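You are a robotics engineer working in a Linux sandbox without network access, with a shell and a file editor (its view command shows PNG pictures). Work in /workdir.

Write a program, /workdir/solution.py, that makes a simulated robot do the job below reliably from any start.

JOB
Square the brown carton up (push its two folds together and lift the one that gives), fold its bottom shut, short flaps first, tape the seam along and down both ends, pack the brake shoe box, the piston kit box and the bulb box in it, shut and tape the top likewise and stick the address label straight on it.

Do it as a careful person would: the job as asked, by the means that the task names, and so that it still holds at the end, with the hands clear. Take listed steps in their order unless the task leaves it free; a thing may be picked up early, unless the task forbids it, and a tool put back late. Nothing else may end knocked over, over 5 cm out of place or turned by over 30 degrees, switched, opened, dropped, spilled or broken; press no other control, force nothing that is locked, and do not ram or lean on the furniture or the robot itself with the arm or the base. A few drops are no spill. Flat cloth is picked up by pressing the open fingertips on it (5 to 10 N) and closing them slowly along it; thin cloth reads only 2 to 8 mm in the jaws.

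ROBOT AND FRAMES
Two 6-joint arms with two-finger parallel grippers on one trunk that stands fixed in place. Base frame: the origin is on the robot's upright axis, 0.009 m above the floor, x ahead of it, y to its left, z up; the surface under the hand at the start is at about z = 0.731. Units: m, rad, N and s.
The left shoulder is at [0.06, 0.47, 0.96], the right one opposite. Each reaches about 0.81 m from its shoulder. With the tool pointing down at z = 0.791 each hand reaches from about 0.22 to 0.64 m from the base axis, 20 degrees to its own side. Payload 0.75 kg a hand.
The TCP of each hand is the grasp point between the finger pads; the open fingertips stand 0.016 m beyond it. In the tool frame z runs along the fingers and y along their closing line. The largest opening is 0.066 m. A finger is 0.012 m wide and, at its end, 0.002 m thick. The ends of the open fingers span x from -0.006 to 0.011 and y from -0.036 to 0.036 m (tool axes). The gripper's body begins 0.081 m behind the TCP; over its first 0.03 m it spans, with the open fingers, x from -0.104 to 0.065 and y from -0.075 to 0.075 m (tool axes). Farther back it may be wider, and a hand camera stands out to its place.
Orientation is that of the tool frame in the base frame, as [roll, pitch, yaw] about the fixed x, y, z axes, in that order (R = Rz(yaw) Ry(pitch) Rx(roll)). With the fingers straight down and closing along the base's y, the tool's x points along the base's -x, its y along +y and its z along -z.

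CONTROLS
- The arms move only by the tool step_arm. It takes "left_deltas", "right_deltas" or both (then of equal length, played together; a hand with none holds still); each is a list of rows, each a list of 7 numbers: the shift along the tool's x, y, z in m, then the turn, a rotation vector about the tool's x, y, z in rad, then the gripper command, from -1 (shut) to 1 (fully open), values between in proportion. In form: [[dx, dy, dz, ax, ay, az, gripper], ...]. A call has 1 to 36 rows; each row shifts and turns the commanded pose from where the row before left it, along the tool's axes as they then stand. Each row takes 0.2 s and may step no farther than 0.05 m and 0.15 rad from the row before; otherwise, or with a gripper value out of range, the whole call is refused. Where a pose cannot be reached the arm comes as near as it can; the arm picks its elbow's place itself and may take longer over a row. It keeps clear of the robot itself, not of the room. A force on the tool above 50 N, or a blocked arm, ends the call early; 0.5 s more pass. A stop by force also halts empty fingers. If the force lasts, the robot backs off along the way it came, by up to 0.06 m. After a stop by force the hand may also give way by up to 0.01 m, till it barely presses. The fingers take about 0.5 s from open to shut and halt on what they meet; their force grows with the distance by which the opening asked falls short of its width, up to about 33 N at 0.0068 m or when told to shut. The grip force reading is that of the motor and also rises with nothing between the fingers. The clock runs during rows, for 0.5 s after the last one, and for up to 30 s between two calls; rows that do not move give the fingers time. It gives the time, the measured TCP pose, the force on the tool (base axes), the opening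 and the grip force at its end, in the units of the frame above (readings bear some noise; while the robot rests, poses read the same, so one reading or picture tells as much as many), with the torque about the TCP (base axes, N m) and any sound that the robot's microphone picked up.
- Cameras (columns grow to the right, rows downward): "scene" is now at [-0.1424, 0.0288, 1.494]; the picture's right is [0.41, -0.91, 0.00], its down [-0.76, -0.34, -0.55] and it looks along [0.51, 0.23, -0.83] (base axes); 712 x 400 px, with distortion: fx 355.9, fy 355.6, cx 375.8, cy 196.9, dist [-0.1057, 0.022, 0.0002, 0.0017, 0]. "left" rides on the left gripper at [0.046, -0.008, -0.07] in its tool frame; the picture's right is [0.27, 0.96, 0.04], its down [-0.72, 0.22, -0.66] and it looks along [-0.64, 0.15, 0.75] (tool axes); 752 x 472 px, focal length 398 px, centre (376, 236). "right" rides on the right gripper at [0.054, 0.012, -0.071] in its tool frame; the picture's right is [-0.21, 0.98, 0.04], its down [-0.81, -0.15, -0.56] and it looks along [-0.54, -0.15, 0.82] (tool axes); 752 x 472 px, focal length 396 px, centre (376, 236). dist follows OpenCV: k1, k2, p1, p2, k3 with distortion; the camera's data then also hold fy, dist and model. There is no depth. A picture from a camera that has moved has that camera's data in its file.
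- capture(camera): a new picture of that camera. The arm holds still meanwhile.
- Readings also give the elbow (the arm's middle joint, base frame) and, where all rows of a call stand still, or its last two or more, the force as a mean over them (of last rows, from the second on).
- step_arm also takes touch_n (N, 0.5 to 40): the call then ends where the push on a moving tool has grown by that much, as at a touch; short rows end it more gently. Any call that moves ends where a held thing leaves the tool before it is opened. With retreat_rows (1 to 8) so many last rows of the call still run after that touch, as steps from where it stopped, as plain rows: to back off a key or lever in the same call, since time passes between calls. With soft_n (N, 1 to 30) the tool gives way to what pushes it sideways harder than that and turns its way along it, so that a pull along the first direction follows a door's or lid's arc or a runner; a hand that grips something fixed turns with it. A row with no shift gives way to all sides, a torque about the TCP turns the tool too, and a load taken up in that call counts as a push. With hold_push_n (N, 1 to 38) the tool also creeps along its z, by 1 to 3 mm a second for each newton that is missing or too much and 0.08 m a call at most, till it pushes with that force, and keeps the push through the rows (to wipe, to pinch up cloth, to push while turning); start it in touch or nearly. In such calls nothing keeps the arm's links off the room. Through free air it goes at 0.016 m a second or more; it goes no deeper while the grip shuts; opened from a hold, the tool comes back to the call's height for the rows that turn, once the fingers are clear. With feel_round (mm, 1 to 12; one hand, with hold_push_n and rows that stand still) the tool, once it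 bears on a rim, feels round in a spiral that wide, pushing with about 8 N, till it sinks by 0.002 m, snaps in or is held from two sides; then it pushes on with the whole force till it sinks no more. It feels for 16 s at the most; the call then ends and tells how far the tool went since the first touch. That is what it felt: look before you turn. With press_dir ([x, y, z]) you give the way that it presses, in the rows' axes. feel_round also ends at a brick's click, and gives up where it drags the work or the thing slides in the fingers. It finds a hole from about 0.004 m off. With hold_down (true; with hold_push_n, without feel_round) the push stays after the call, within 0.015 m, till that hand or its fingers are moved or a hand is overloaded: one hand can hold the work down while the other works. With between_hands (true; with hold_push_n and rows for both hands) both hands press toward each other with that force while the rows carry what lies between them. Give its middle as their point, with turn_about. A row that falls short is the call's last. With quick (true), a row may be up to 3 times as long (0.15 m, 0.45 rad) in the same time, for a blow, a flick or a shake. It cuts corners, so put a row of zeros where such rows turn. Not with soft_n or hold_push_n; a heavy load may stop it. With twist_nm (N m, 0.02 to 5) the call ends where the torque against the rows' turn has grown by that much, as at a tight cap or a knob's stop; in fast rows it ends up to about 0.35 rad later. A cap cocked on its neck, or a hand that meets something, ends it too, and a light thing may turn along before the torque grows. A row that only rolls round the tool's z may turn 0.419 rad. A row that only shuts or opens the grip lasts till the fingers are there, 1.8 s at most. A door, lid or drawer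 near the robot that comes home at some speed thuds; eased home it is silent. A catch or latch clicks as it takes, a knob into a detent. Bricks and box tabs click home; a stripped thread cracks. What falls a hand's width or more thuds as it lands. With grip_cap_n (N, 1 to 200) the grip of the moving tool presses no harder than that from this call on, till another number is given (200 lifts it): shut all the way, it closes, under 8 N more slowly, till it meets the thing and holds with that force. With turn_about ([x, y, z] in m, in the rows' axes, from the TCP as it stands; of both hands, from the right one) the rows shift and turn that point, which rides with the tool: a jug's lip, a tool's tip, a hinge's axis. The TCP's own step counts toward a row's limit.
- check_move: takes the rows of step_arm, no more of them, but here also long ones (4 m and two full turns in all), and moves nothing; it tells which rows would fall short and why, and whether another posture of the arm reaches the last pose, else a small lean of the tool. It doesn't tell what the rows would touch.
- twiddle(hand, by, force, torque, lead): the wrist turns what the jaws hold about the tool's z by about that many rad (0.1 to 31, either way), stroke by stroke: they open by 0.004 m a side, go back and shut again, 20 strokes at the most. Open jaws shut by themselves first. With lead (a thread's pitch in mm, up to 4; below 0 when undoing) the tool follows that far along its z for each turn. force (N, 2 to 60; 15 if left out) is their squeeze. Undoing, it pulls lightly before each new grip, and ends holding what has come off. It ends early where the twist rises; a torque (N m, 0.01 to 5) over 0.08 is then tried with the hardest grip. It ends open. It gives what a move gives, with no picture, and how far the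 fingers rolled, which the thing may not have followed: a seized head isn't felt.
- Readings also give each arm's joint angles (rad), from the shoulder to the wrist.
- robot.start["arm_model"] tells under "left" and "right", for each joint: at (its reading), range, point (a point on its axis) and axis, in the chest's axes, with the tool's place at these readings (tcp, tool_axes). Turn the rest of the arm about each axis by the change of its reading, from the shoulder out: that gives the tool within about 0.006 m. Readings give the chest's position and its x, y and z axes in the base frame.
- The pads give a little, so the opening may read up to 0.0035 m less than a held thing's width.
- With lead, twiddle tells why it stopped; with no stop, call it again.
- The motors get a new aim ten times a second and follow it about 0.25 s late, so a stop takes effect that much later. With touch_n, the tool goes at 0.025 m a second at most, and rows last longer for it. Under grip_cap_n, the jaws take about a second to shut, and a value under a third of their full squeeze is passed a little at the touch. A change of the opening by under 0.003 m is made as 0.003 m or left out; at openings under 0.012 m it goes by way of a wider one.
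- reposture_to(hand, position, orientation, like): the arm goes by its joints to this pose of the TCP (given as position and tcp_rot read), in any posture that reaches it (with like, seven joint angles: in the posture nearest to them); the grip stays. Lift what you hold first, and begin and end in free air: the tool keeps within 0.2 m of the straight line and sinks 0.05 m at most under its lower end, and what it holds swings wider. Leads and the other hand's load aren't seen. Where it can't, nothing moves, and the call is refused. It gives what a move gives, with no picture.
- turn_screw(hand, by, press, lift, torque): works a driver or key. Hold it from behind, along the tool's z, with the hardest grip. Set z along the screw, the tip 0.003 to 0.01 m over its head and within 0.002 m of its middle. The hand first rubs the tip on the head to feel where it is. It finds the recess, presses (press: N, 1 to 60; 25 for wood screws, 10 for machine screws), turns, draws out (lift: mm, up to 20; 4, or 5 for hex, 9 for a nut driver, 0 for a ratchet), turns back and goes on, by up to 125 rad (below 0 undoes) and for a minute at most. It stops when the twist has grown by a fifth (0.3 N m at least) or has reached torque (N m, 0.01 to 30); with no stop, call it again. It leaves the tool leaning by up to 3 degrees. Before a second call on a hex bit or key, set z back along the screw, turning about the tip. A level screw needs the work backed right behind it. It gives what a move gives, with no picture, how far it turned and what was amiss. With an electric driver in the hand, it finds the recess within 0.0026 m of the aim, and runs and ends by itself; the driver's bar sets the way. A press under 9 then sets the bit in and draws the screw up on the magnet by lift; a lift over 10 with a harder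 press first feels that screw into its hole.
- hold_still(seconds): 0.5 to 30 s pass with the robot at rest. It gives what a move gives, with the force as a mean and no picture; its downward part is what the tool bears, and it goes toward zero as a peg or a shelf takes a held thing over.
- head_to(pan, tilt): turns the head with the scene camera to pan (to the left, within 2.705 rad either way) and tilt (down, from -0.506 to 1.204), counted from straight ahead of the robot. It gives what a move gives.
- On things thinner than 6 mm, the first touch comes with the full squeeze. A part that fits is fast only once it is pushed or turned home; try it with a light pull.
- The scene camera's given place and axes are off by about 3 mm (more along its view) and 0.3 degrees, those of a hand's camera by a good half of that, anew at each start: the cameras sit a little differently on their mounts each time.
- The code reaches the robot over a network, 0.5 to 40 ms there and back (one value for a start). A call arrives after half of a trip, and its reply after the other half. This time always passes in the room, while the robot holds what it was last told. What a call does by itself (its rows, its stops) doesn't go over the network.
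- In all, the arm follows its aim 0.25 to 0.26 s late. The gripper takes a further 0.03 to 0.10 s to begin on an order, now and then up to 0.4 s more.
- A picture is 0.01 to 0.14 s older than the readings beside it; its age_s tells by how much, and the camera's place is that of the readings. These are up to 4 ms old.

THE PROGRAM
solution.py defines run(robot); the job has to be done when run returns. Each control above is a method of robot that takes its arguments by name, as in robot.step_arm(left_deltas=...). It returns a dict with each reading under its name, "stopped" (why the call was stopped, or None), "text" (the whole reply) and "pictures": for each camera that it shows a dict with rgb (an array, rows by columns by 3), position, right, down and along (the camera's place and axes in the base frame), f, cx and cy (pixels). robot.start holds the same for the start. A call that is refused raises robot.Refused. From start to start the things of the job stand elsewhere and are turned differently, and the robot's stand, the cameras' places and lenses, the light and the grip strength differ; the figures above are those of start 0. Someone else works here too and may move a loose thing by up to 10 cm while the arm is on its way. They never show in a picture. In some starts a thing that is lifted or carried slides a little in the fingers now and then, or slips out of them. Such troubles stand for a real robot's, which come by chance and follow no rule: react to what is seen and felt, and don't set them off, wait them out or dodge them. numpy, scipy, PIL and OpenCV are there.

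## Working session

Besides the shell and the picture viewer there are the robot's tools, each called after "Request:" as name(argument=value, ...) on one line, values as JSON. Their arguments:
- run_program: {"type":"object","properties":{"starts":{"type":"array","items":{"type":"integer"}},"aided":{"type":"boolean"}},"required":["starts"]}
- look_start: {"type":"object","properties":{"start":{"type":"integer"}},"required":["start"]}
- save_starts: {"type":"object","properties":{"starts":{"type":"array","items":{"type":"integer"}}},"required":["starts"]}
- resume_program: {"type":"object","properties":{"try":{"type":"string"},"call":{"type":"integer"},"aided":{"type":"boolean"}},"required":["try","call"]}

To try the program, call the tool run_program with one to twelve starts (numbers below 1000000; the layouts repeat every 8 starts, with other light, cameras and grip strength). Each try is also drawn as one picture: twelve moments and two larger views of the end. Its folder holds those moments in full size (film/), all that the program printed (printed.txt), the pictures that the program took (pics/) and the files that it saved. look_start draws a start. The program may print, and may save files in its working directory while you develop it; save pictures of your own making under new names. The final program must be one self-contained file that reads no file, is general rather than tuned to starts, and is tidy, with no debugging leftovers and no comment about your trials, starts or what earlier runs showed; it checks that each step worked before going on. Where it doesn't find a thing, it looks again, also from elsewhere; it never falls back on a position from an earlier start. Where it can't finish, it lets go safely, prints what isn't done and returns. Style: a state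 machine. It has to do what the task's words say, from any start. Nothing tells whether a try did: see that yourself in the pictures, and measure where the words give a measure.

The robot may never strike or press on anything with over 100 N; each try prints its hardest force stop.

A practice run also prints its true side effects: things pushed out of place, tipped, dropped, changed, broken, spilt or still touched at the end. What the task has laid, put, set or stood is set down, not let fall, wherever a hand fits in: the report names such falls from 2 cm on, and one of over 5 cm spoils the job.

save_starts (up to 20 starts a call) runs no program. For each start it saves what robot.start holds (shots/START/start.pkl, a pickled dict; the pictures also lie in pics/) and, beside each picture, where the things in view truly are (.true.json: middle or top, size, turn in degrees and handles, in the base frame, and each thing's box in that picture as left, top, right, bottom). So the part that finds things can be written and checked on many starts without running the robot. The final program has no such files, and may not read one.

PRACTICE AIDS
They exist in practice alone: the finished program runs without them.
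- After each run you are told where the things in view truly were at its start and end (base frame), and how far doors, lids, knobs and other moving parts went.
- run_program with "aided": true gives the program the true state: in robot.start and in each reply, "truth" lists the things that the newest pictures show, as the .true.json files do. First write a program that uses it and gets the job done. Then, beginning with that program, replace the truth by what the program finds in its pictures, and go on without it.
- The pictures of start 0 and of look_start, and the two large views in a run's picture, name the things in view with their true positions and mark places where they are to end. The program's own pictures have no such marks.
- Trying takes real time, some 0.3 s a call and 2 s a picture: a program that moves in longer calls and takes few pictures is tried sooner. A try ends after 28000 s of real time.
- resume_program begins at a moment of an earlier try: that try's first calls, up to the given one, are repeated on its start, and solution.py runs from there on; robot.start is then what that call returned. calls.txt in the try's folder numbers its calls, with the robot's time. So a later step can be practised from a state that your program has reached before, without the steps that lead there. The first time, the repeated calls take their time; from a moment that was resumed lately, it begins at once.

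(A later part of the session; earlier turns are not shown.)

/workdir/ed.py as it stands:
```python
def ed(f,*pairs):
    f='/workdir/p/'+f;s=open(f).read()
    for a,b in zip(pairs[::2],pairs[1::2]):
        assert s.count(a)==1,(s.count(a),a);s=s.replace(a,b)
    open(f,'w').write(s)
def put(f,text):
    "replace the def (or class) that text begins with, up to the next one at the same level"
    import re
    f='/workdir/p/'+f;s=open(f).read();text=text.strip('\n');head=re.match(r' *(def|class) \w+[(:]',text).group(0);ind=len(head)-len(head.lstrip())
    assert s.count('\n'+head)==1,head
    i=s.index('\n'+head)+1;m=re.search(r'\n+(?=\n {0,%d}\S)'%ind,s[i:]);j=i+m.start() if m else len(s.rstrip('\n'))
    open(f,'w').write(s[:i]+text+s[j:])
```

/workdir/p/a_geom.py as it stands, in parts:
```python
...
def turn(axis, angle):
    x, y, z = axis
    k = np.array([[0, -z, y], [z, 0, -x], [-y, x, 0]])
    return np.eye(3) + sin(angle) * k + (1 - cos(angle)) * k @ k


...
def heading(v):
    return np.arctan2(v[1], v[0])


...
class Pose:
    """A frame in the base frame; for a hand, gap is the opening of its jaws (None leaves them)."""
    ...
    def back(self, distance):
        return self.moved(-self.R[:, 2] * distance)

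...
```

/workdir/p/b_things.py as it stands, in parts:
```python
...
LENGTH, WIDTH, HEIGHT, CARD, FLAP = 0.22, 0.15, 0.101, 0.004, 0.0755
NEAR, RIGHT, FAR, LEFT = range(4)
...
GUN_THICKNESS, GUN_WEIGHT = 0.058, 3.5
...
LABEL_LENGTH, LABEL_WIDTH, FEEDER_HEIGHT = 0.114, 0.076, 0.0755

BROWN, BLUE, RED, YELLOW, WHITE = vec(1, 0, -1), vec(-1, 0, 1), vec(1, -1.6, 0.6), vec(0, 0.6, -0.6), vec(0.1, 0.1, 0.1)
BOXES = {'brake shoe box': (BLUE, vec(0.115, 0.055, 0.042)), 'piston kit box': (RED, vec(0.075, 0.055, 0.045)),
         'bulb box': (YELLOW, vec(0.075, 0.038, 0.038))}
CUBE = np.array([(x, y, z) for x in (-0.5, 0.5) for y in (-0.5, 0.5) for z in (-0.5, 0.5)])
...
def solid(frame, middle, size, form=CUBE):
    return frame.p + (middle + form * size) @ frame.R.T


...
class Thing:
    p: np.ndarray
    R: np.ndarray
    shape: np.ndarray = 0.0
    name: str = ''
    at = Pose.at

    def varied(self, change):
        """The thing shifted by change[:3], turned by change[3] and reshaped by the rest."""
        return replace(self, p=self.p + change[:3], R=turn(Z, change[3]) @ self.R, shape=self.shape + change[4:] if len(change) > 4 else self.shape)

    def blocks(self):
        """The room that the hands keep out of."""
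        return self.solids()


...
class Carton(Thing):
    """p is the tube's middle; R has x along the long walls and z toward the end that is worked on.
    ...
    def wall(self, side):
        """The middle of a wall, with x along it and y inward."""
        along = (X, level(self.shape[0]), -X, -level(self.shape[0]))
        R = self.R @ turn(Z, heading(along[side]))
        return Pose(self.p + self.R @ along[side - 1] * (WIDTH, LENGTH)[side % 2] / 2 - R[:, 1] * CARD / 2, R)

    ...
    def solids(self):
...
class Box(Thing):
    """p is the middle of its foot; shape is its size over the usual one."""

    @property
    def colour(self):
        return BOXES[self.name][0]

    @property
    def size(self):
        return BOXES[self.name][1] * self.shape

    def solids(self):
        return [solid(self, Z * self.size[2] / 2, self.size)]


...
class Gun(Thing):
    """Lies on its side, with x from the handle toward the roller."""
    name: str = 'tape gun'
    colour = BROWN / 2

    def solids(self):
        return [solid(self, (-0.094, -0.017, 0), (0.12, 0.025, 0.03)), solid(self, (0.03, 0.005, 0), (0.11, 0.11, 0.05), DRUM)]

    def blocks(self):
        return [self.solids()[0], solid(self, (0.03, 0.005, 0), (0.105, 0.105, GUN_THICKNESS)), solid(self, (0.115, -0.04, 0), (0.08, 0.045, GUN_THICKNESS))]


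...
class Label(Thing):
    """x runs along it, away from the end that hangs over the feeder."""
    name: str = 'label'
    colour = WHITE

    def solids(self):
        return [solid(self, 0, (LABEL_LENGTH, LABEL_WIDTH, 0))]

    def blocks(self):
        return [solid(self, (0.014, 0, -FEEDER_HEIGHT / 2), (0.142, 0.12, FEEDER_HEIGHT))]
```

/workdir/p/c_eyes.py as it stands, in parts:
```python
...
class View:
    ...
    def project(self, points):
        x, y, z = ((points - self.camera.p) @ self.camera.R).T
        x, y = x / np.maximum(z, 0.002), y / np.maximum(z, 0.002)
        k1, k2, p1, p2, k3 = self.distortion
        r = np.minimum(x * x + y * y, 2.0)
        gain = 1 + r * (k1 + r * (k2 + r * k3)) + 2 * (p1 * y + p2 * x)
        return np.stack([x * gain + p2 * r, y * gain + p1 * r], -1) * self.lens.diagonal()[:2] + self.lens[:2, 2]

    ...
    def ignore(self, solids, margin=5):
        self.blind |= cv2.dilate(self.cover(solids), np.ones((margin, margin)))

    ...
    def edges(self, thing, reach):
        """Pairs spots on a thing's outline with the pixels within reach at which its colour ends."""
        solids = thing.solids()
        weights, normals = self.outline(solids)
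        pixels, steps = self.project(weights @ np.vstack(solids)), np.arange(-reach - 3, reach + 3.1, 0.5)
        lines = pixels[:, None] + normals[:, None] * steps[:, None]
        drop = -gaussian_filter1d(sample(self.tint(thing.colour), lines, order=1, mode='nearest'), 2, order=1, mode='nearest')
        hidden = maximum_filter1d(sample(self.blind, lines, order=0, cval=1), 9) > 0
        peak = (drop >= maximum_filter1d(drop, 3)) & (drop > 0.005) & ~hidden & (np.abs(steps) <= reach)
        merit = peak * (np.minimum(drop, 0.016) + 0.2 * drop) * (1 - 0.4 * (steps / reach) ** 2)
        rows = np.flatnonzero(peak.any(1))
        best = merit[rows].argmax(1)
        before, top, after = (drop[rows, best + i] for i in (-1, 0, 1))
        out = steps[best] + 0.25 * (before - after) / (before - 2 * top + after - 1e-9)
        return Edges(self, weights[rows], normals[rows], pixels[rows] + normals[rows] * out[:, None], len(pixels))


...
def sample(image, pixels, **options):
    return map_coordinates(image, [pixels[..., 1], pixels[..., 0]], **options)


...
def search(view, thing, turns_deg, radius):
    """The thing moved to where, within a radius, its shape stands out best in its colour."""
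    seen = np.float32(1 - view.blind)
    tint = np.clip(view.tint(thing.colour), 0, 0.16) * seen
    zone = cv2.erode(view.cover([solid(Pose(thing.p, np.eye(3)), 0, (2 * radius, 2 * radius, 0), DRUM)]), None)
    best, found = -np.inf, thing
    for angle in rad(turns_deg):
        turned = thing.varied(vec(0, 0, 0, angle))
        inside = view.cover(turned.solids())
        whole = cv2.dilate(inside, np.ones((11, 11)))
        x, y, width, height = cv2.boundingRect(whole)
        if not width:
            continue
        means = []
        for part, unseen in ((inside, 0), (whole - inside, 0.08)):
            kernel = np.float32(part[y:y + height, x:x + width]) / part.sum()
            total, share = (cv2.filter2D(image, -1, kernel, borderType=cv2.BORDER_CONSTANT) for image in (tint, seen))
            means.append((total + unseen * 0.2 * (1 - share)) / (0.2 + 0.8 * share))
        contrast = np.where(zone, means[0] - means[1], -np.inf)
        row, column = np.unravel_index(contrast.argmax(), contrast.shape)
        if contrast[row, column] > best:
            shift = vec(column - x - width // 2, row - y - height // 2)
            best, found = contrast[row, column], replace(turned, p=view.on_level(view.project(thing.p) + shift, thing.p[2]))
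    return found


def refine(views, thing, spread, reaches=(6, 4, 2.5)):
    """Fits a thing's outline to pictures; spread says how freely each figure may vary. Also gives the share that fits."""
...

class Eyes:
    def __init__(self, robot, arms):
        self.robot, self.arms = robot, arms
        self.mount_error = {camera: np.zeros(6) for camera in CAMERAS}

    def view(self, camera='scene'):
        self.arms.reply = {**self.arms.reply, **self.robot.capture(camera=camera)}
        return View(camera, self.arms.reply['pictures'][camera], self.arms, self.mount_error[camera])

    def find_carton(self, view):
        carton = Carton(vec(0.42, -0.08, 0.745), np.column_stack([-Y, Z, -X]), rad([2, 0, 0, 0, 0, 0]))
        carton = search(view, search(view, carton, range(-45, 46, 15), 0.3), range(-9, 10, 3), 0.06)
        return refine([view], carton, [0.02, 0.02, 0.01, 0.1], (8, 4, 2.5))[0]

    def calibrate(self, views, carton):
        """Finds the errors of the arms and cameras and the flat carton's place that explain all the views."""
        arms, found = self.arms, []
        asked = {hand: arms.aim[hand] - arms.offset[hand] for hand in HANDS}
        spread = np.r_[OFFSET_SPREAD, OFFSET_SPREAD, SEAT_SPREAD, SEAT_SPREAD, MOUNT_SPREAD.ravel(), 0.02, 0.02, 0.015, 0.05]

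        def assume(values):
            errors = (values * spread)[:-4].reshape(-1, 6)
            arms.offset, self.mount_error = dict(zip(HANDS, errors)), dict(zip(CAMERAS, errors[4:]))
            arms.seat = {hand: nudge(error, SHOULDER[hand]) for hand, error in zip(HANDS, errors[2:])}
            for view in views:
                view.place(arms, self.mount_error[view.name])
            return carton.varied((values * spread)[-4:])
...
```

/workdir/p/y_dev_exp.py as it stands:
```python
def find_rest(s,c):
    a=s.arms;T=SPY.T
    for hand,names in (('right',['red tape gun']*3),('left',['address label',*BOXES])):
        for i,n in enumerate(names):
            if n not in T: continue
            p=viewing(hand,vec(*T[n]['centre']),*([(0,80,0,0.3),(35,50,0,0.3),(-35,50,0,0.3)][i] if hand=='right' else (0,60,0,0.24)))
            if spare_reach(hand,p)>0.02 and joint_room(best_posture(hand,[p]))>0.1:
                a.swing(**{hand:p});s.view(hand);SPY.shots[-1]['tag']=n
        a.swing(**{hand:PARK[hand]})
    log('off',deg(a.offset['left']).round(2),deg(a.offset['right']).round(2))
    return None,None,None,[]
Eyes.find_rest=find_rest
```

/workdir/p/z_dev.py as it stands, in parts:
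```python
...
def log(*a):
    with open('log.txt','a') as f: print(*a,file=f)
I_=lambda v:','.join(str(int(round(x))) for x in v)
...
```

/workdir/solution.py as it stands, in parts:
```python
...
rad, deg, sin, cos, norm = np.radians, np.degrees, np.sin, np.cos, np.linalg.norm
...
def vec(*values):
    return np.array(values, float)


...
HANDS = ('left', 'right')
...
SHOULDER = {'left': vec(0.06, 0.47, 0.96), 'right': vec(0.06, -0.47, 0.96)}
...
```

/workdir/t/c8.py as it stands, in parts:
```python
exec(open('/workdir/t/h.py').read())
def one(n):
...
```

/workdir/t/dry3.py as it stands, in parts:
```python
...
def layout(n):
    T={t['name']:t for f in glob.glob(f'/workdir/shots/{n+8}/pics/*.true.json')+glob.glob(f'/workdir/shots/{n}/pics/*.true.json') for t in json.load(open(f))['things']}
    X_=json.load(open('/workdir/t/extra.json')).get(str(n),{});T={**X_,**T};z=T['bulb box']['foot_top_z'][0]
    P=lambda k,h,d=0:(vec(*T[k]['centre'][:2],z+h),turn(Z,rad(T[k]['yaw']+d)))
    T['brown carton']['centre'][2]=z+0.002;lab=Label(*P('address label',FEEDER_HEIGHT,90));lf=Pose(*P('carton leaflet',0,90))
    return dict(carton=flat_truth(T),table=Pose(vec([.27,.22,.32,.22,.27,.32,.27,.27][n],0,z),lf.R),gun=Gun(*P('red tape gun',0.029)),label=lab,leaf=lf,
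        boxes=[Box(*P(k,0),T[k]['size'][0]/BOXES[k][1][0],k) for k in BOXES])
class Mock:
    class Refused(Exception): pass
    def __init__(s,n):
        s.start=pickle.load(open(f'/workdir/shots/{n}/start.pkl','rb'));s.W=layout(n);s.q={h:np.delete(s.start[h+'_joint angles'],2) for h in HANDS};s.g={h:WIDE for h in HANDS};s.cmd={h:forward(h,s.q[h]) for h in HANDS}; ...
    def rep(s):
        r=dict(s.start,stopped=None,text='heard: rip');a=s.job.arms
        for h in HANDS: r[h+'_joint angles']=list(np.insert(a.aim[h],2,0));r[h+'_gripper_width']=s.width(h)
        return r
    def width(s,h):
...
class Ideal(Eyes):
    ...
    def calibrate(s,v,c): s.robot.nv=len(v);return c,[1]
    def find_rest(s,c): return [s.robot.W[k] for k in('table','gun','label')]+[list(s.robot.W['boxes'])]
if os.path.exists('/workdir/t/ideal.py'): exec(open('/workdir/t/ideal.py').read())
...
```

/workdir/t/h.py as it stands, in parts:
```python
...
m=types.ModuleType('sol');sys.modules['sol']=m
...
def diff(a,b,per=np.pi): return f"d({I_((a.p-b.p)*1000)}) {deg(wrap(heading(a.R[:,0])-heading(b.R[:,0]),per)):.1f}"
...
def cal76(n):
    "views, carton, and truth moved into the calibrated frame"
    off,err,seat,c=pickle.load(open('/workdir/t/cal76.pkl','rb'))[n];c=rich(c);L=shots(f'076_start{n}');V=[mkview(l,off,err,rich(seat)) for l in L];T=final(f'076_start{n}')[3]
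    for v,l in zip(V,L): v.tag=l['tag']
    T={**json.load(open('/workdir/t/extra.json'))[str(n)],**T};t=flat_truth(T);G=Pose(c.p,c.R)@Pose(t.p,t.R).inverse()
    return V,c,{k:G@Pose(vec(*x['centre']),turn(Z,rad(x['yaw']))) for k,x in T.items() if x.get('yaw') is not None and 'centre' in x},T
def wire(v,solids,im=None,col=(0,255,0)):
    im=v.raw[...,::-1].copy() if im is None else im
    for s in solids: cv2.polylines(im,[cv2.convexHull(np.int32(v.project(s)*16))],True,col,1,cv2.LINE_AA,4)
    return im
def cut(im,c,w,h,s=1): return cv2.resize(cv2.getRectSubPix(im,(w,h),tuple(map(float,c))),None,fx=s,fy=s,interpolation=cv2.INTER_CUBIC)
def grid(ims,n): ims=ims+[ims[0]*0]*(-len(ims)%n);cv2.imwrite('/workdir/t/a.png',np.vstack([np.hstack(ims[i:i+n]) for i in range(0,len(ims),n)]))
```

View /workdir/t/a.png

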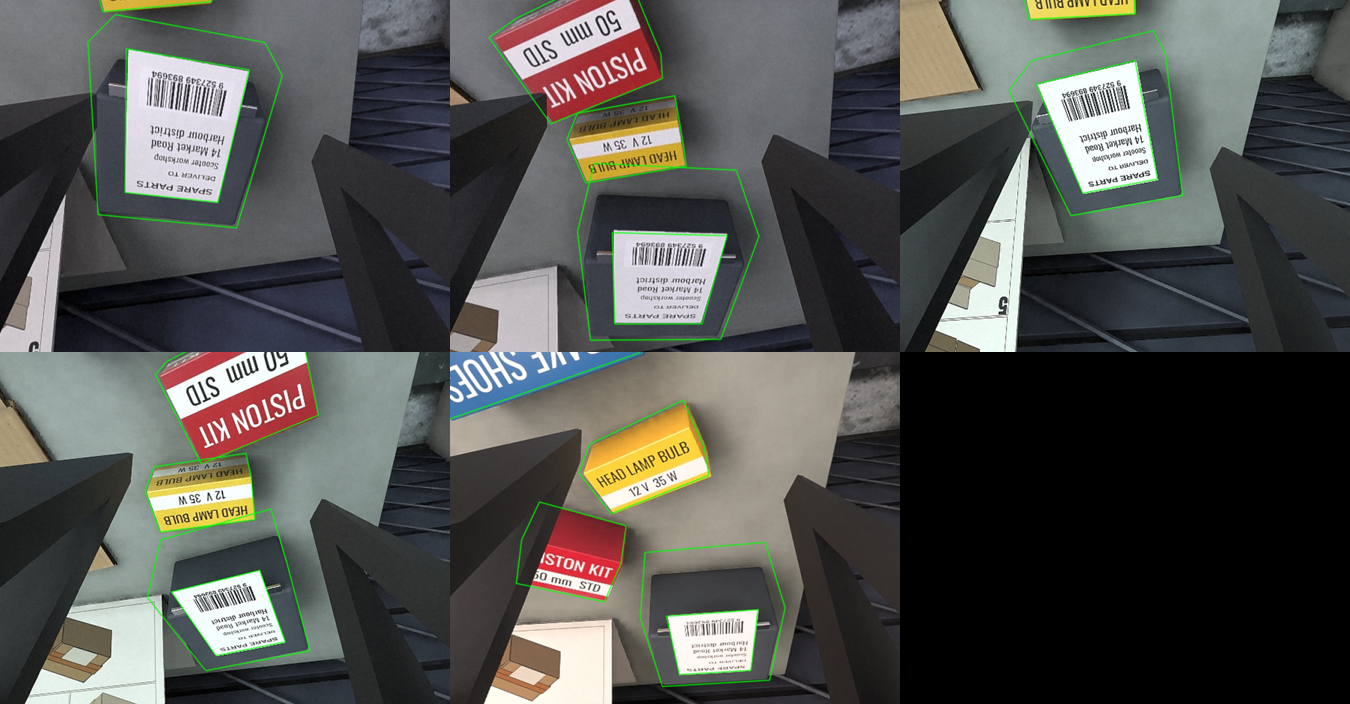

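```bash
cd /workdir && PYTHONPATH=. python3 - <<'E'
from ed import *
ed('b_things.py','''DRUM = ''','''BAR = np.vstack([CUBE * (1, 1, 0.8), CUBE * (1, 0.65, 1)])
DRUM = ''','''    colour = BROWN / 2
''','''    colour = ORANGE
''',
'''[solid(self, (-0.094, -0.017, 0), (0.12, 0.025, 0.03)), solid(self, (0.03, 0.005, 0), (0.11, 0.11, 0.05), DRUM)]''',
'''[solid(self, (-0.088, -0.017, 0), (0.1275, 0.0215, 0.033), BAR), solid(self, (0.036, 0.0105, 0.001), (0.107, 0.107, 0.048), DRUM)]''',
'''        return [self.solids()[0], solid(self, (0.03, 0.005, 0), (0.105, 0.105, GUN_THICKNESS)), solid(self, (0.115, -0.04, 0), (0.08, 0.045, GUN_THICKNESS))]''',
'''        parts = (-0.088, -0.017, 0.13, 0.022), (0.036, 0.01, 0.106, 0.07), (0.036, 0.01, 0.07, 0.106), (0.11, -0.03, 0.085, 0.065)
        return [solid(self, (x, y, 0), (length, width, GUN_THICKNESS)) for x, y, length, width in parts]''',
'''        return [solid(self, (0.014, 0, -FEEDER_HEIGHT / 2), (0.142, 0.12, FEEDER_HEIGHT))]''',
'''        return [solid(self, (0.0265, 0, -FEEDER_HEIGHT / 2), (0.118, 0.12, FEEDER_HEIGHT)), solid(self, 0, (LABEL_LENGTH, LABEL_WIDTH, 0.004))]''',
'''BROWN, BLUE, RED, YELLOW, WHITE = vec(1, 0, -1), vec(-1, 0, 1), vec(1, -1.6, 0.6), vec(0, 0.6, -0.6), vec(0.1, 0.1, 0.1)''',
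'''BROWN, ORANGE, WHITE = vec(1, 0, -1), vec(0.5, -0.2, -0.3), vec(0.1, 0.1, 0.1)
BLUE, RED, YELLOW = vec(-0.6, 0, 0.6), vec(0.6, -0.9, 0.3), vec(0, 0.6, -0.6)''')
put('c_eyes.py','''    def find_carton(self, view):
        carton = Carton(vec(0.42, -0.08, 0.745), np.column_stack([-Y, Z, -X]), rad([2, 0, 0, 0, 0, 0]))
        return locate(view, carton, 45, 0.3)[0]

    def find_rest(self, view, carton):
        """The table's front edge, the gun, the label and the boxes; each is masked once it is found."""
        middle, things = vec(*carton.p[:2], carton.wall(NEAR).p[2] - CARD / 2), []
        view.ignore(carton.solids())
        for thing, turn_deg in ((Gun(middle + vec(0.03, -0.35, GUN_THICKNESS / 2), np.eye(3)), 180),
                                *[(Box(middle + vec(0.05, 0.3, 0), np.eye(3), 1.0, name), 90) for name in BOXES],
                                (Label(middle + vec(0.2, 0.33, FEEDER_HEIGHT), np.eye(3)), 75)):
            thing, share = locate(view, thing, turn_deg, 0.28)
            log(thing.name, round(share, 2))  #D
            view.ignore(thing.blocks(), 3)
            things.append(thing)
        return table_edge(view, middle), things[0], things[-1], things[1:-1]
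''')
ed('c_eyes.py','''class Eyes:''','''def locate(view, thing, turn_deg, radius):
    thing = search(view, thing, range(-turn_deg, turn_deg + 1, 15), radius)
    thing = search(view, thing, range(-9, 10, 3), 0.04)
    return refine([view], thing, [0.02, 0.02, 0, 0.2], (6, 4, 2.5, 2.5))


def table_edge(view, middle):
    """A frame on the table's front edge with x inward: the line across which the top's colour ends."""
    def colours(points):
        pixels = view.project(points.reshape(-1, 3))
        return np.stack([sample(plane, pixels, order=1) for plane in view.rgb.transpose(2, 0, 1)], -1), sample(view.blind, pixels, order=0) == 0

    rgb, seen = colours(middle + np.mgrid[-0.05:0.1:0.01, -0.35:0.35:0.01, 0:1].T)
    top = np.median(rgb[seen], axis=0)
    strip = np.mgrid[-0.0225:0.025:0.005, -0.35:0.3:0.02, 0:1].T.reshape(-1, 3)

    def contrast(frame):
        rgb, seen = colours(solid(frame, 0, 1, strip))
        return np.sum(np.sign(strip[:, 0]) * seen * (np.exp(-(norm(rgb / top - 1, axis=1) / 0.4) ** 2) - 0.5))
    return max((Pose(middle - X * away, turn(Z, angle)) for away in np.arange(0.06, 0.24, 0.005) for angle in rad(range(-30, 31, 2))), key=contrast)


class Eyes:''')
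E
rm p/y_dev_exp.py; cat > t/x.py <<'E'
exec(open('/workdir/t/h.py').read())
ims=[];sh=[];m.log=lambda *a:sh.append(float(a[1]))
for n in range(8):
    V,c,P,T=cal76(n);v=[v for v in V if v.name=='scene'][-1];t0=time.time();sh.clear();tb,g,l,B=Eyes(None,None).find_rest(v,c);P['tape gun']=P['red tape gun'];P['label']=P['address label']@Pose(0*Z,turn(Z,np.pi/2))
    print(n,f'{time.time()-t0:.1f}s',*[diff(t,P[t.name],np.pi*(1+(t is g))) for t in (g,*B,l)],sh,I_([tb.p[0]*1000,tb.p[1]*1000,deg(heading(tb.R[:,0]))]))
    ims.append(cut(wire(v,[s for t in (g,l,*B) for s in t.solids()]+[solid(tb,0,(0,.7,0))]),v.project(c.p),340,170,1.3))
grid(ims,3)
E
python3 t/x.py
```

```text
0 5.0s d(2,-3,0) -0.2 d(-7,4,-20) -0.1 d(-6,3,-21) 0.8 d(3,1,-18) 23.9 d(-4,1,0) 0.8 [0.9, 0.44, 0.47, 0.41, 1.0] 251,-151,-6
1 4.9s d(0,1,0) -0.2 d(-1,1,-21) 1.4 d(-1,-1,-22) 0.8 d(-1,0,-19) -0.2 d(-1,-1,0) -0.3 [0.96, 0.45, 0.81, 0.86, 1.0] 225,-17,4
2 4.8s d(6,-1,0) 0.1 d(12,4,-22) -1.1 d(-3,2,-23) 3.7 d(-1,3,-20) 1.6 d(-7,5,-1) 0.2 [0.94, 0.61, 0.86, 0.75, 1.0] 308,-120,-2
3 4.9s d(0,-2,0) -0.7 d(8,-1,-22) 3.0 d(8,4,-24) -8.8 d(5,-2,-20) 0.2 d(-2,-1,0) -0.1 [0.93, 0.58, 0.61, 0.56, 1.0] 238,-30,0
4 4.8s d(-1,-2,0) -0.8 d(8,1,-22) -6.4 d(2,-1,-24) 1.2 d(-15,-2,-20) -1.3 d(1,-1,1) -0.1 [0.97, 0.57, 0.97, 0.85, 1.0] 260,-179,-10
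5 5.0s d(5,1,-1) -0.5 d(2,-1,-20) 1.1 d(-1,0,-22) 5.4 d(-6,2,-18) 2.8 d(-2,4,0) 0.9 [0.97, 0.71, 0.71, 0.57, 1.0] 302,-127,-8
6 4.9s d(-1,-1,0) -0.4 d(2,-5,-23) 2.1 d(-1,-1,-24) 0.2 d(5,-3,-21) -0.6 d(-1,0,0) 0.3 [0.81, 0.77, 0.59, 0.57, 1.0] 253,-178,-6
7 5.0s d(2,-2,0) 0.4 d(-5,1,-20) -0.1 d(-1,1,-22) 0.7 d(-6,-3,-18) -6.6 d(-4,0,0) 0.5 [0.95, 0.44, 0.69, 0.5, 1.0] 247,-176,-6
```

View /workdir/t/a.png

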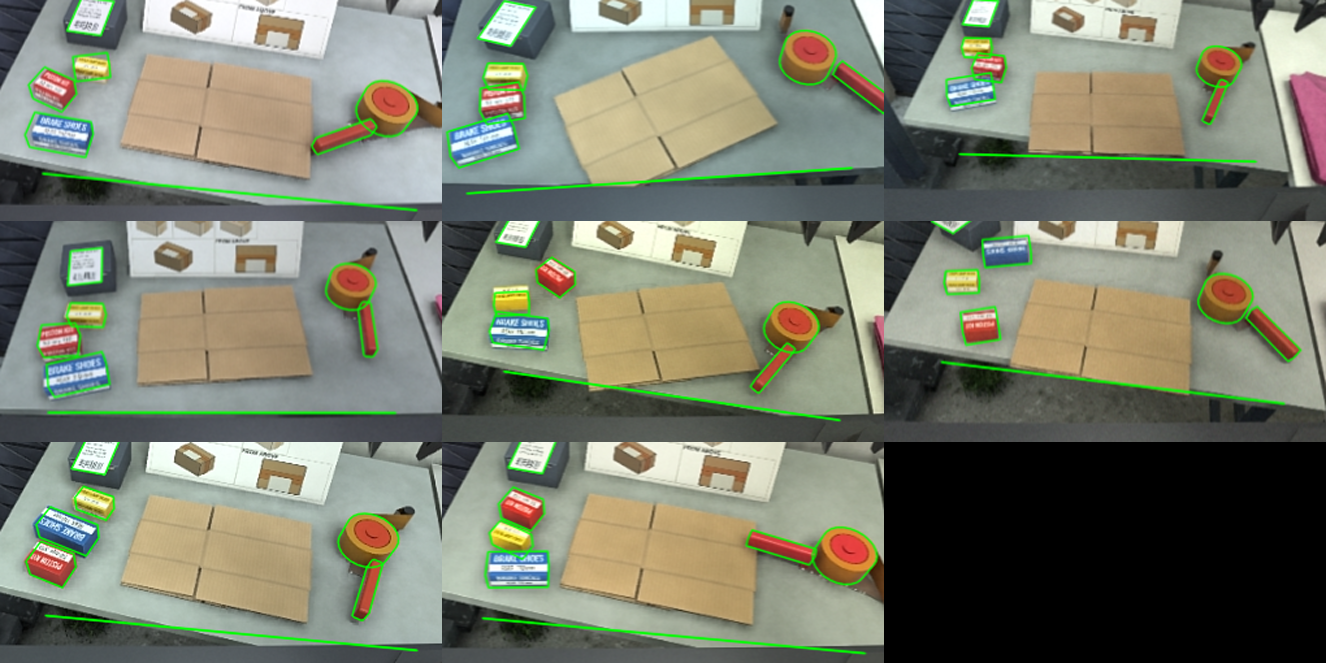

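```bash
cd /workdir && PYTHONPATH=. python3 - <<'E'
from ed import *
put('c_eyes.py','''    def tint(self, thing):
        """How much of a thing's colour each pixel has, measured against the light around it, with its print filled in."""
        tint = np.float32(self.rgb @ thing.colour) / (cv2.blur(self.rgb.sum(2), (thing.surround, thing.surround)) + 30)
        span = 1 + 2 * int(thing.print_size * self.lens[0, 0] / norm(thing.p - self.camera.p) / 2)
        return cv2.morphologyEx(tint, cv2.MORPH_CLOSE, cv2.getStructuringElement(cv2.MORPH_ELLIPSE, (span, span)))
''')
ed('c_eyes.py','sample(self.tint(thing.colour)','sample(self.tint(thing)','np.clip(view.tint(thing.colour)','np.clip(view.tint(thing)')
ed('b_things.py','''    at = Pose.at
''','''    at = Pose.at
    surround, print_size = 13, 0
''','''    colour = WHITE
''','''    colour, surround, print_size = WHITE, 61, 0.008
''','''its size over the usual one."""
''','''its size over the usual one."""
    surround, print_size = 61, 0.025
''')
E
cat > t/x.py <<'E'
exec(open('/workdir/t/h.py').read())
m.log=lambda *a:0
def one(n):
    V,c,P,T=cal76(n);v=[v for v in V if v.name=='scene'][-1];t0=time.time();tb,g,l,B=Eyes(None,None).find_rest(v,c);out=[];ims=[]
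    for b in B:
        t=P[b.name].back(T[b.name]['size'][2]/2);o=diff(b,t)
        for w in V:
            if w.tag==b.name:
                f=search(w,search(w,b,range(-30,31,15),0.12),range(-9,10,3),0.04);f,s=refine([w],f,[.01,.01,0,.2,.06],(8,5,3,2));o+=f' > {diff(f,t)} w{(f.size[1]-T[b.name]["size"][1])*1000:.1f} {s:.2f}';ims.append(cut(wire(w,f.solids()),w.project(f.p+Z*.02),300,220,.6))
        out.append(o)
    print(n,' | '.join(out));return ims
from multiprocessing import Pool
grid(sum(Pool(2).map(one,range(8)),[]),7)
E
OPENBLAS_NUM_THREADS=1 python3 t/x.py
```

```text
1 d(0,-4,-1) 0.7 > d(0,1,-1) -0.0 w-0.6 0.67 | d(-1,-1,0) 2.4 > d(0,1,0) -0.3 w-0.7 0.81 | d(-2,-1,0) -0.1 > d(0,0,0) -0.4 w-0.9 0.88
2 d(-3,0,-1) 1.7 > d(-4,1,-1) 0.5 w-0.7 0.90 | d(-3,1,0) 3.9 > d(-4,3,0) 0.9 w-0.9 0.88 | d(-2,3,-1) 1.8 > d(-4,5,-1) 0.4 w-0.7 0.91
4 d(5,2,0) -1.3 > d(1,1,0) -0.2 w-1.3 0.90 | d(2,-1,-1) 0.7 | d(-15,-2,0) -0.4 > d(2,2,0) -0.4 w-0.9 0.95
6 d(3,-5,0) 1.0 > d(4,0,0) -0.0 w-0.7 0.83 | d(-2,-1,0) 0.4 > d(4,0,0) -0.2 w-0.6 0.88 | d(4,-3,-1) -0.2 > d(4,-1,-1) -0.6 w-0.6 0.89
0 d(-7,4,-1) 0.1 > d(-2,-4,-1) 0.3 w2.4 0.42 | d(-6,3,0) 0.9 > d(2,-2,0) 0.5 w-0.6 0.88 | d(3,2,-1) 25.4 > d(2,-2,-1) 0.8 w-0.2 0.89
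3 d(4,4,1) 0.5 > d(2,3,1) -0.1 w-2.3 0.50 | d(5,0,0) -1.3 > d(6,6,0) -0.7 w-6.1 0.67 | d(4,-2,1) 0.0 > d(1,1,1) 0.1 w-0.7 0.87
5 d(2,-1,0) 1.1 | d(-2,0,-1) 7.1 > d(-2,1,-1) 0.2 w-0.7 0.94 | d(-7,3,-1) 2.5 > d(-3,3,-1) -0.0 w-0.4 0.95
7 d(-5,-5,0) -0.2 > d(-5,-6,0) 0.1 w2.5 0.62 | d(-2,1,-1) 1.3 > d(-1,0,-1) 0.0 w-1.1 0.88 | d(5,-3,0) 12.6 > d(0,-1,0) -0.2 w-0.2 0.90
```

View /workdir/t/a.png

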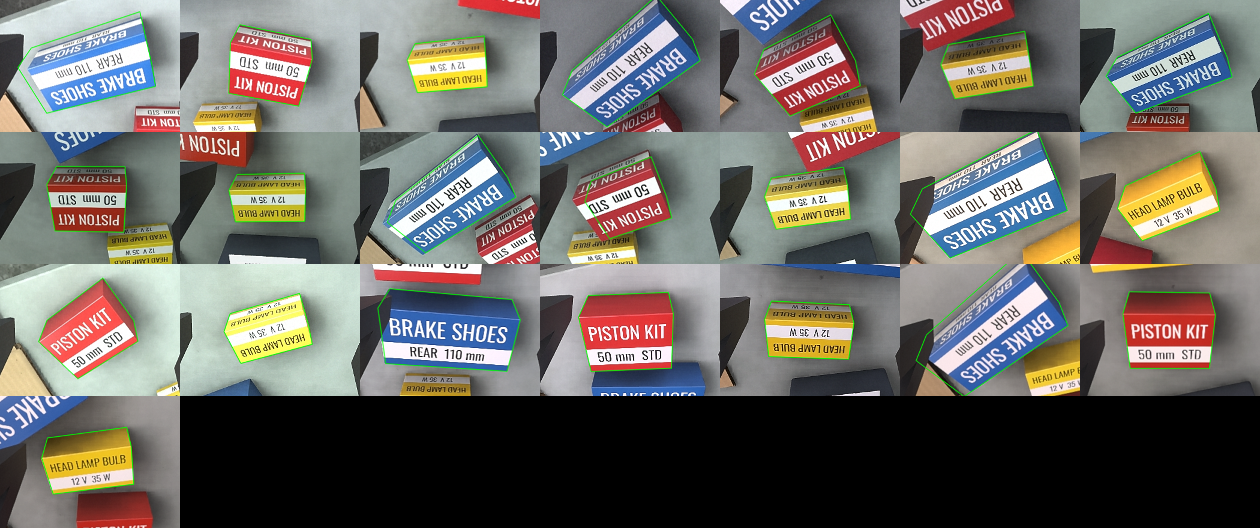

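```bash
cd /workdir && sed -i 's/(8,5,3,2))/(20,14,8,4,2))/; s/o=diff(b,t)$/o=""/' t/x.py && OPENBLAS_NUM_THREADS=1 python3 t/x.py
```

```text
(no output)
```

```bash
cd /workdir && OPENBLAS_NUM_THREADS=1 python3 -u t/x.py
```

```text
1  > d(0,1,-1) -0.0 w-0.6 0.66 |  > d(0,1,0) -0.3 w-0.7 0.81 |  > d(0,0,0) -0.4 w-0.9 0.88
0  > d(1,-1,-1) 0.3 w-0.6 0.57 |  > d(2,-2,0) 0.5 w-0.6 0.88 |  > d(2,-2,-1) 0.8 w-0.2 0.89
3  > d(1,0,1) 0.0 w-0.5 0.66 |  > d(1,1,0) -0.6 w-0.6 0.89 |  > d(1,1,1) 0.1 w-0.7 0.87
2  > d(-4,1,-1) 0.5 w-0.7 0.90 |  > d(-4,3,0) 0.9 w-0.9 0.88 |  > d(-4,5,-1) 0.4 w-0.7 0.91
5  |  > d(-2,1,-1) 0.2 w-0.7 0.94 |  > d(-3,3,-1) -0.0 w-0.4 0.95
4  > d(1,1,0) -0.2 w-1.3 0.90 |  |  > d(2,2,0) -0.4 w-0.9 0.95
6  > d(4,0,0) -0.0 w-0.7 0.83 |  > d(4,0,0) -0.2 w-0.6 0.88 |  > d(4,-1,-1) -0.6 w-0.6 0.89
7  > d(-1,-2,0) 0.0 w-1.0 0.73 |  > d(-1,0,-1) 0.0 w-1.1 0.88 |  > d(0,-1,0) -0.2 w-0.2 0.90
```

```bash
cd /workdir; sed -i 's/def find_rest(s,c)/def find_rest(s,v,c)/' t/dry3.py; sed -i "s/T={\*\*X_,\*\*T};/T={**T,**X_};T.setdefault('carton leaflet',dict(centre=[0.8,-0.13,0.86],yaw=-92));/" t/dry3.py; PYTHONPATH=. python3 -c "
from ed import *
ed('d_job.py','self.carton, shares = eyes.calibrate(views + [eyes.view()], carton)','views.append(eyes.view())\n        self.carton, shares = eyes.calibrate(views, carton)','find_rest(self.carton)','find_rest(views[-1], self.carton)')"; python3 t/dry3.py -s square,stand -t 12 | grep -v tape:; grep -n "def square" p/d_job.py
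```

```text
L0 t=743 views 18 (395,-90,-63) (397,-80,-75) (300,-60,-80) (395,-90,-63)
  square: r.f-gun -11@23, l.f-table -3@20, l.q2 6@27, r.f-table 6@20, r.cam-gun 5@20, l.cam-bul 5@29
  rub_label: the left hand cannot reach [ 0.41  -0.119  0.874] [5]
L1 t=296 views 20 (395,-90,-63)
  square: l.f-table -3@20, r.f-table 6@23, r.cam-gun 5@20, l.q6 1@29, l.jump -3@30
  stand: l.rail-deck 11@18, r.rail-gun 7@25
L2 t=445 views 18 (395,-90,-63) (380,-80,-75) (367,-40,-90)
  square: r.f-gun -2@20, l.f-table -3@20, r.f-table 6@23, r.cam-gun 5@23
  pick_box: the left hand cannot reach [0.65  0.232 0.866] [4]
L3 t=777 views 20 (380,-70,-63) (380,-53,-75) (350,-40,-90) (395,-60,-63)
  square: l.f-table -3@20, r.f-table 6@23, l.cam-bul 8@29
  stand: l.wrist-deck 8@25
  rub_label^: l.reach 0@6
L4 t=296 views 16 (395,-100,-63)
  square: r.f-gun -10@20, l.f-table -3@20, r.f-table 6@23, r.cam-gun 5@23, l.f-bra 10@20, l.cam-bra -2@29
L5 t=303 views 18 (395,-90,-63)
  square: l.f-pis -4@20, l.f-table -3@20, r.f-table 6@23, l.cam-pis -3@27
L6 t=452 views 16 (395,-90,-63) (380,-80,-75) (333,-40,-80)
  square: l.reach -3@27, l.q2 -4@27, l.f-table -3@20, r.f-gun 2@20, r.f-table 6@23, r.cam-gun 5@23, l.cam-bra 5@29, l.cam-bul 2@29
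  stand: l.q2 10@19, r.q6 10@18
  pick_box: the left hand cannot reach [0.556 0.095 0.871] [4]
L7 t=269 views 16 (395,-120,-63)
  square: l.q2 -1@27, r.f-gun -7@20, l.f-table -3@20, r.f-table 6@23, l.reach 2@27, l.cam-pis 7@29
  stand: r.q6 10@18, l.q2 11@19
101:    def square(self):
```

```bash
cd /workdir && cat > t/x.py <<'E'
s=open('/workdir/t/dry3.py').read();exec(s[:s.index('class Mock')])
ims=[]
for n in range(8):
    W=layout(n);im=np.full((330,500,3),255,np.uint8);px=lambda P:np.int32(np.c_[(0.42-P[:,1])*460,(0.86-P[:,0])*460]*16)
    def d(S,c):
        for q in S: cv2.polylines(im,[cv2.convexHull(px(q))],True,c,1,cv2.LINE_AA,4)
    for g in np.arange(-.6,.9,.1): d([np.array([[g,-1],[g,1]]),np.array([[-1,g],[1,g]])],(225,)*3 if abs(g)>.01 and abs(g-.5)>.01 else (170,)*3)
    d(W['carton'].solids(),(40,90,150));d(W['gun'].solids()+W['gun'].blocks()[3:],(0,0,255));d([b.solids()[0] for b in W['boxes']],(255,0,0));d(W['label'].blocks(),(0,0,0));d([solid(W['leaf'],0,(.193,.42,0)),solid(W['table'],0,(0,2,0))],(0,150,0))
    for h in HANDS: d([solid(Pose(SHOULDER[h],np.eye(3)),0,1.2,DRUM)],(255,200,255))
    cv2.putText(im,str(n),(5,20),0,.7,(0,0,0),2);ims.append(im)
grid(ims,3)
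E
python3 t/x.py
```

```text
(no output)
```

View /workdir/t/a.png

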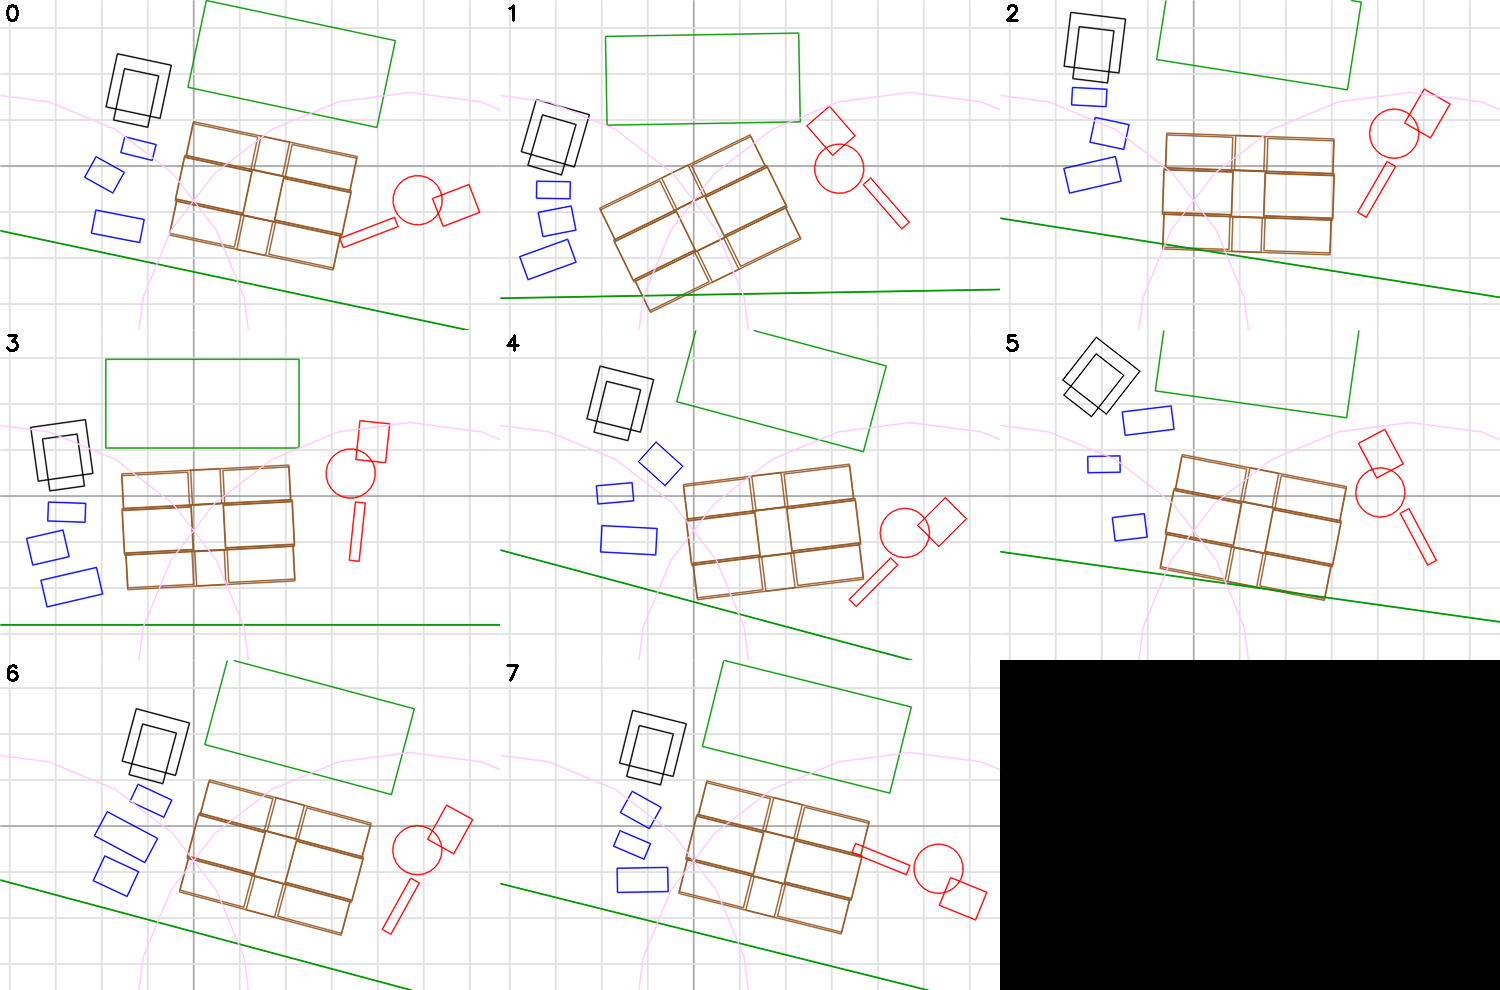

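```bash
cd /workdir && ls old/p075; grep -n -A22 "def true_carton\|def carton" old/p075/*dev*.py | cut -c1-260 | head -50
```

```text
a_geom.py
b_things.py
c_dev_eyes.py
d_job.py
z_dev.py
old/p075/c_dev_eyes.py:3:    def carton(s,guess=None):
old/p075/c_dev_eyes.py-4-        note('look');T=SPY.T;f=T['brown carton'];o=vec(*f['centre']);u=level(rad(f['yaw']));u*=-np.sign(u[1])
old/p075/c_dev_eyes.py-5-        sq=[rad(180-t['now'] if 'back' in n else t['now']) for n,t in list(SPY.seen.items())+list(T.items()) if 'wall' in n][0]
old/p075/c_dev_eyes.py-6-        if f['tilt']<45:
old/p075/c_dev_eyes.py-7-            R=np.column_stack([u,Z,np.cross(u,Z)]);return Carton(o+R@(level(sq)*0.075+Y*0.002),R,sq,OPEN,OPEN)
old/p075/c_dev_eyes.py-8-        if f['tilt']>135:
old/p075/c_dev_eyes.py-9-            R=np.column_stack([u,-Z,np.cross(u,-Z)]);return Carton(o+R@(level(sq)*0.075+Y*0.002),R,sq,SHUT,OPEN)
old/p075/c_dev_eyes.py-10-        w=np.cross(Z,u);R=np.column_stack([u,w,Z]);up=SPY.job.upright;k=-1 if up else 1
old/p075/c_dev_eyes.py-11-        if up: sq=np.pi-sq
old/p075/c_dev_eyes.py-12-        names=['back','right','front','left'] if up else ['front','right','back','left']
old/p075/c_dev_eyes.py-13-        return Carton(o+k*R@(level(sq)*0.075+Y*0.002),R,sq,rad([T.get(f"{n} {'top' if up else 'bottom'} flap",{}).get('now',0) for n in names]),SHUT if up else OPEN)
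old/p075/c_dev_eyes.py-14-    def thing(s,n):
old/p075/c_dev_eyes.py-15-        t=SPY.T[n];return Pose(vec(*t['centre']),turn(Z,rad(t['yaw'])))
old/p075/c_dev_eyes.py-16-    def box(s,n):
old/p075/c_dev_eyes.py-17-        t=SPY.T[n];return Box(n,vec(*t['centre']),turn(Z,rad(t['yaw'])),vec(*t['size']))
old/p075/c_dev_eyes.py-18-    def label(s):
old/p075/c_dev_eyes.py-19-        note('look');return s.thing('address label')
old/p075/c_dev_eyes.py-20-    def gun(s):
old/p075/c_dev_eyes.py-21-        note('look');return s.thing('red tape gun') if 'red tape gun' in SPY.T else Pose(vec(0.512,-0.348,0.762),turn(Z,rad(-6)))
old/p075/c_dev_eyes.py-22-
old/p075/c_dev_eyes.py-23-
```

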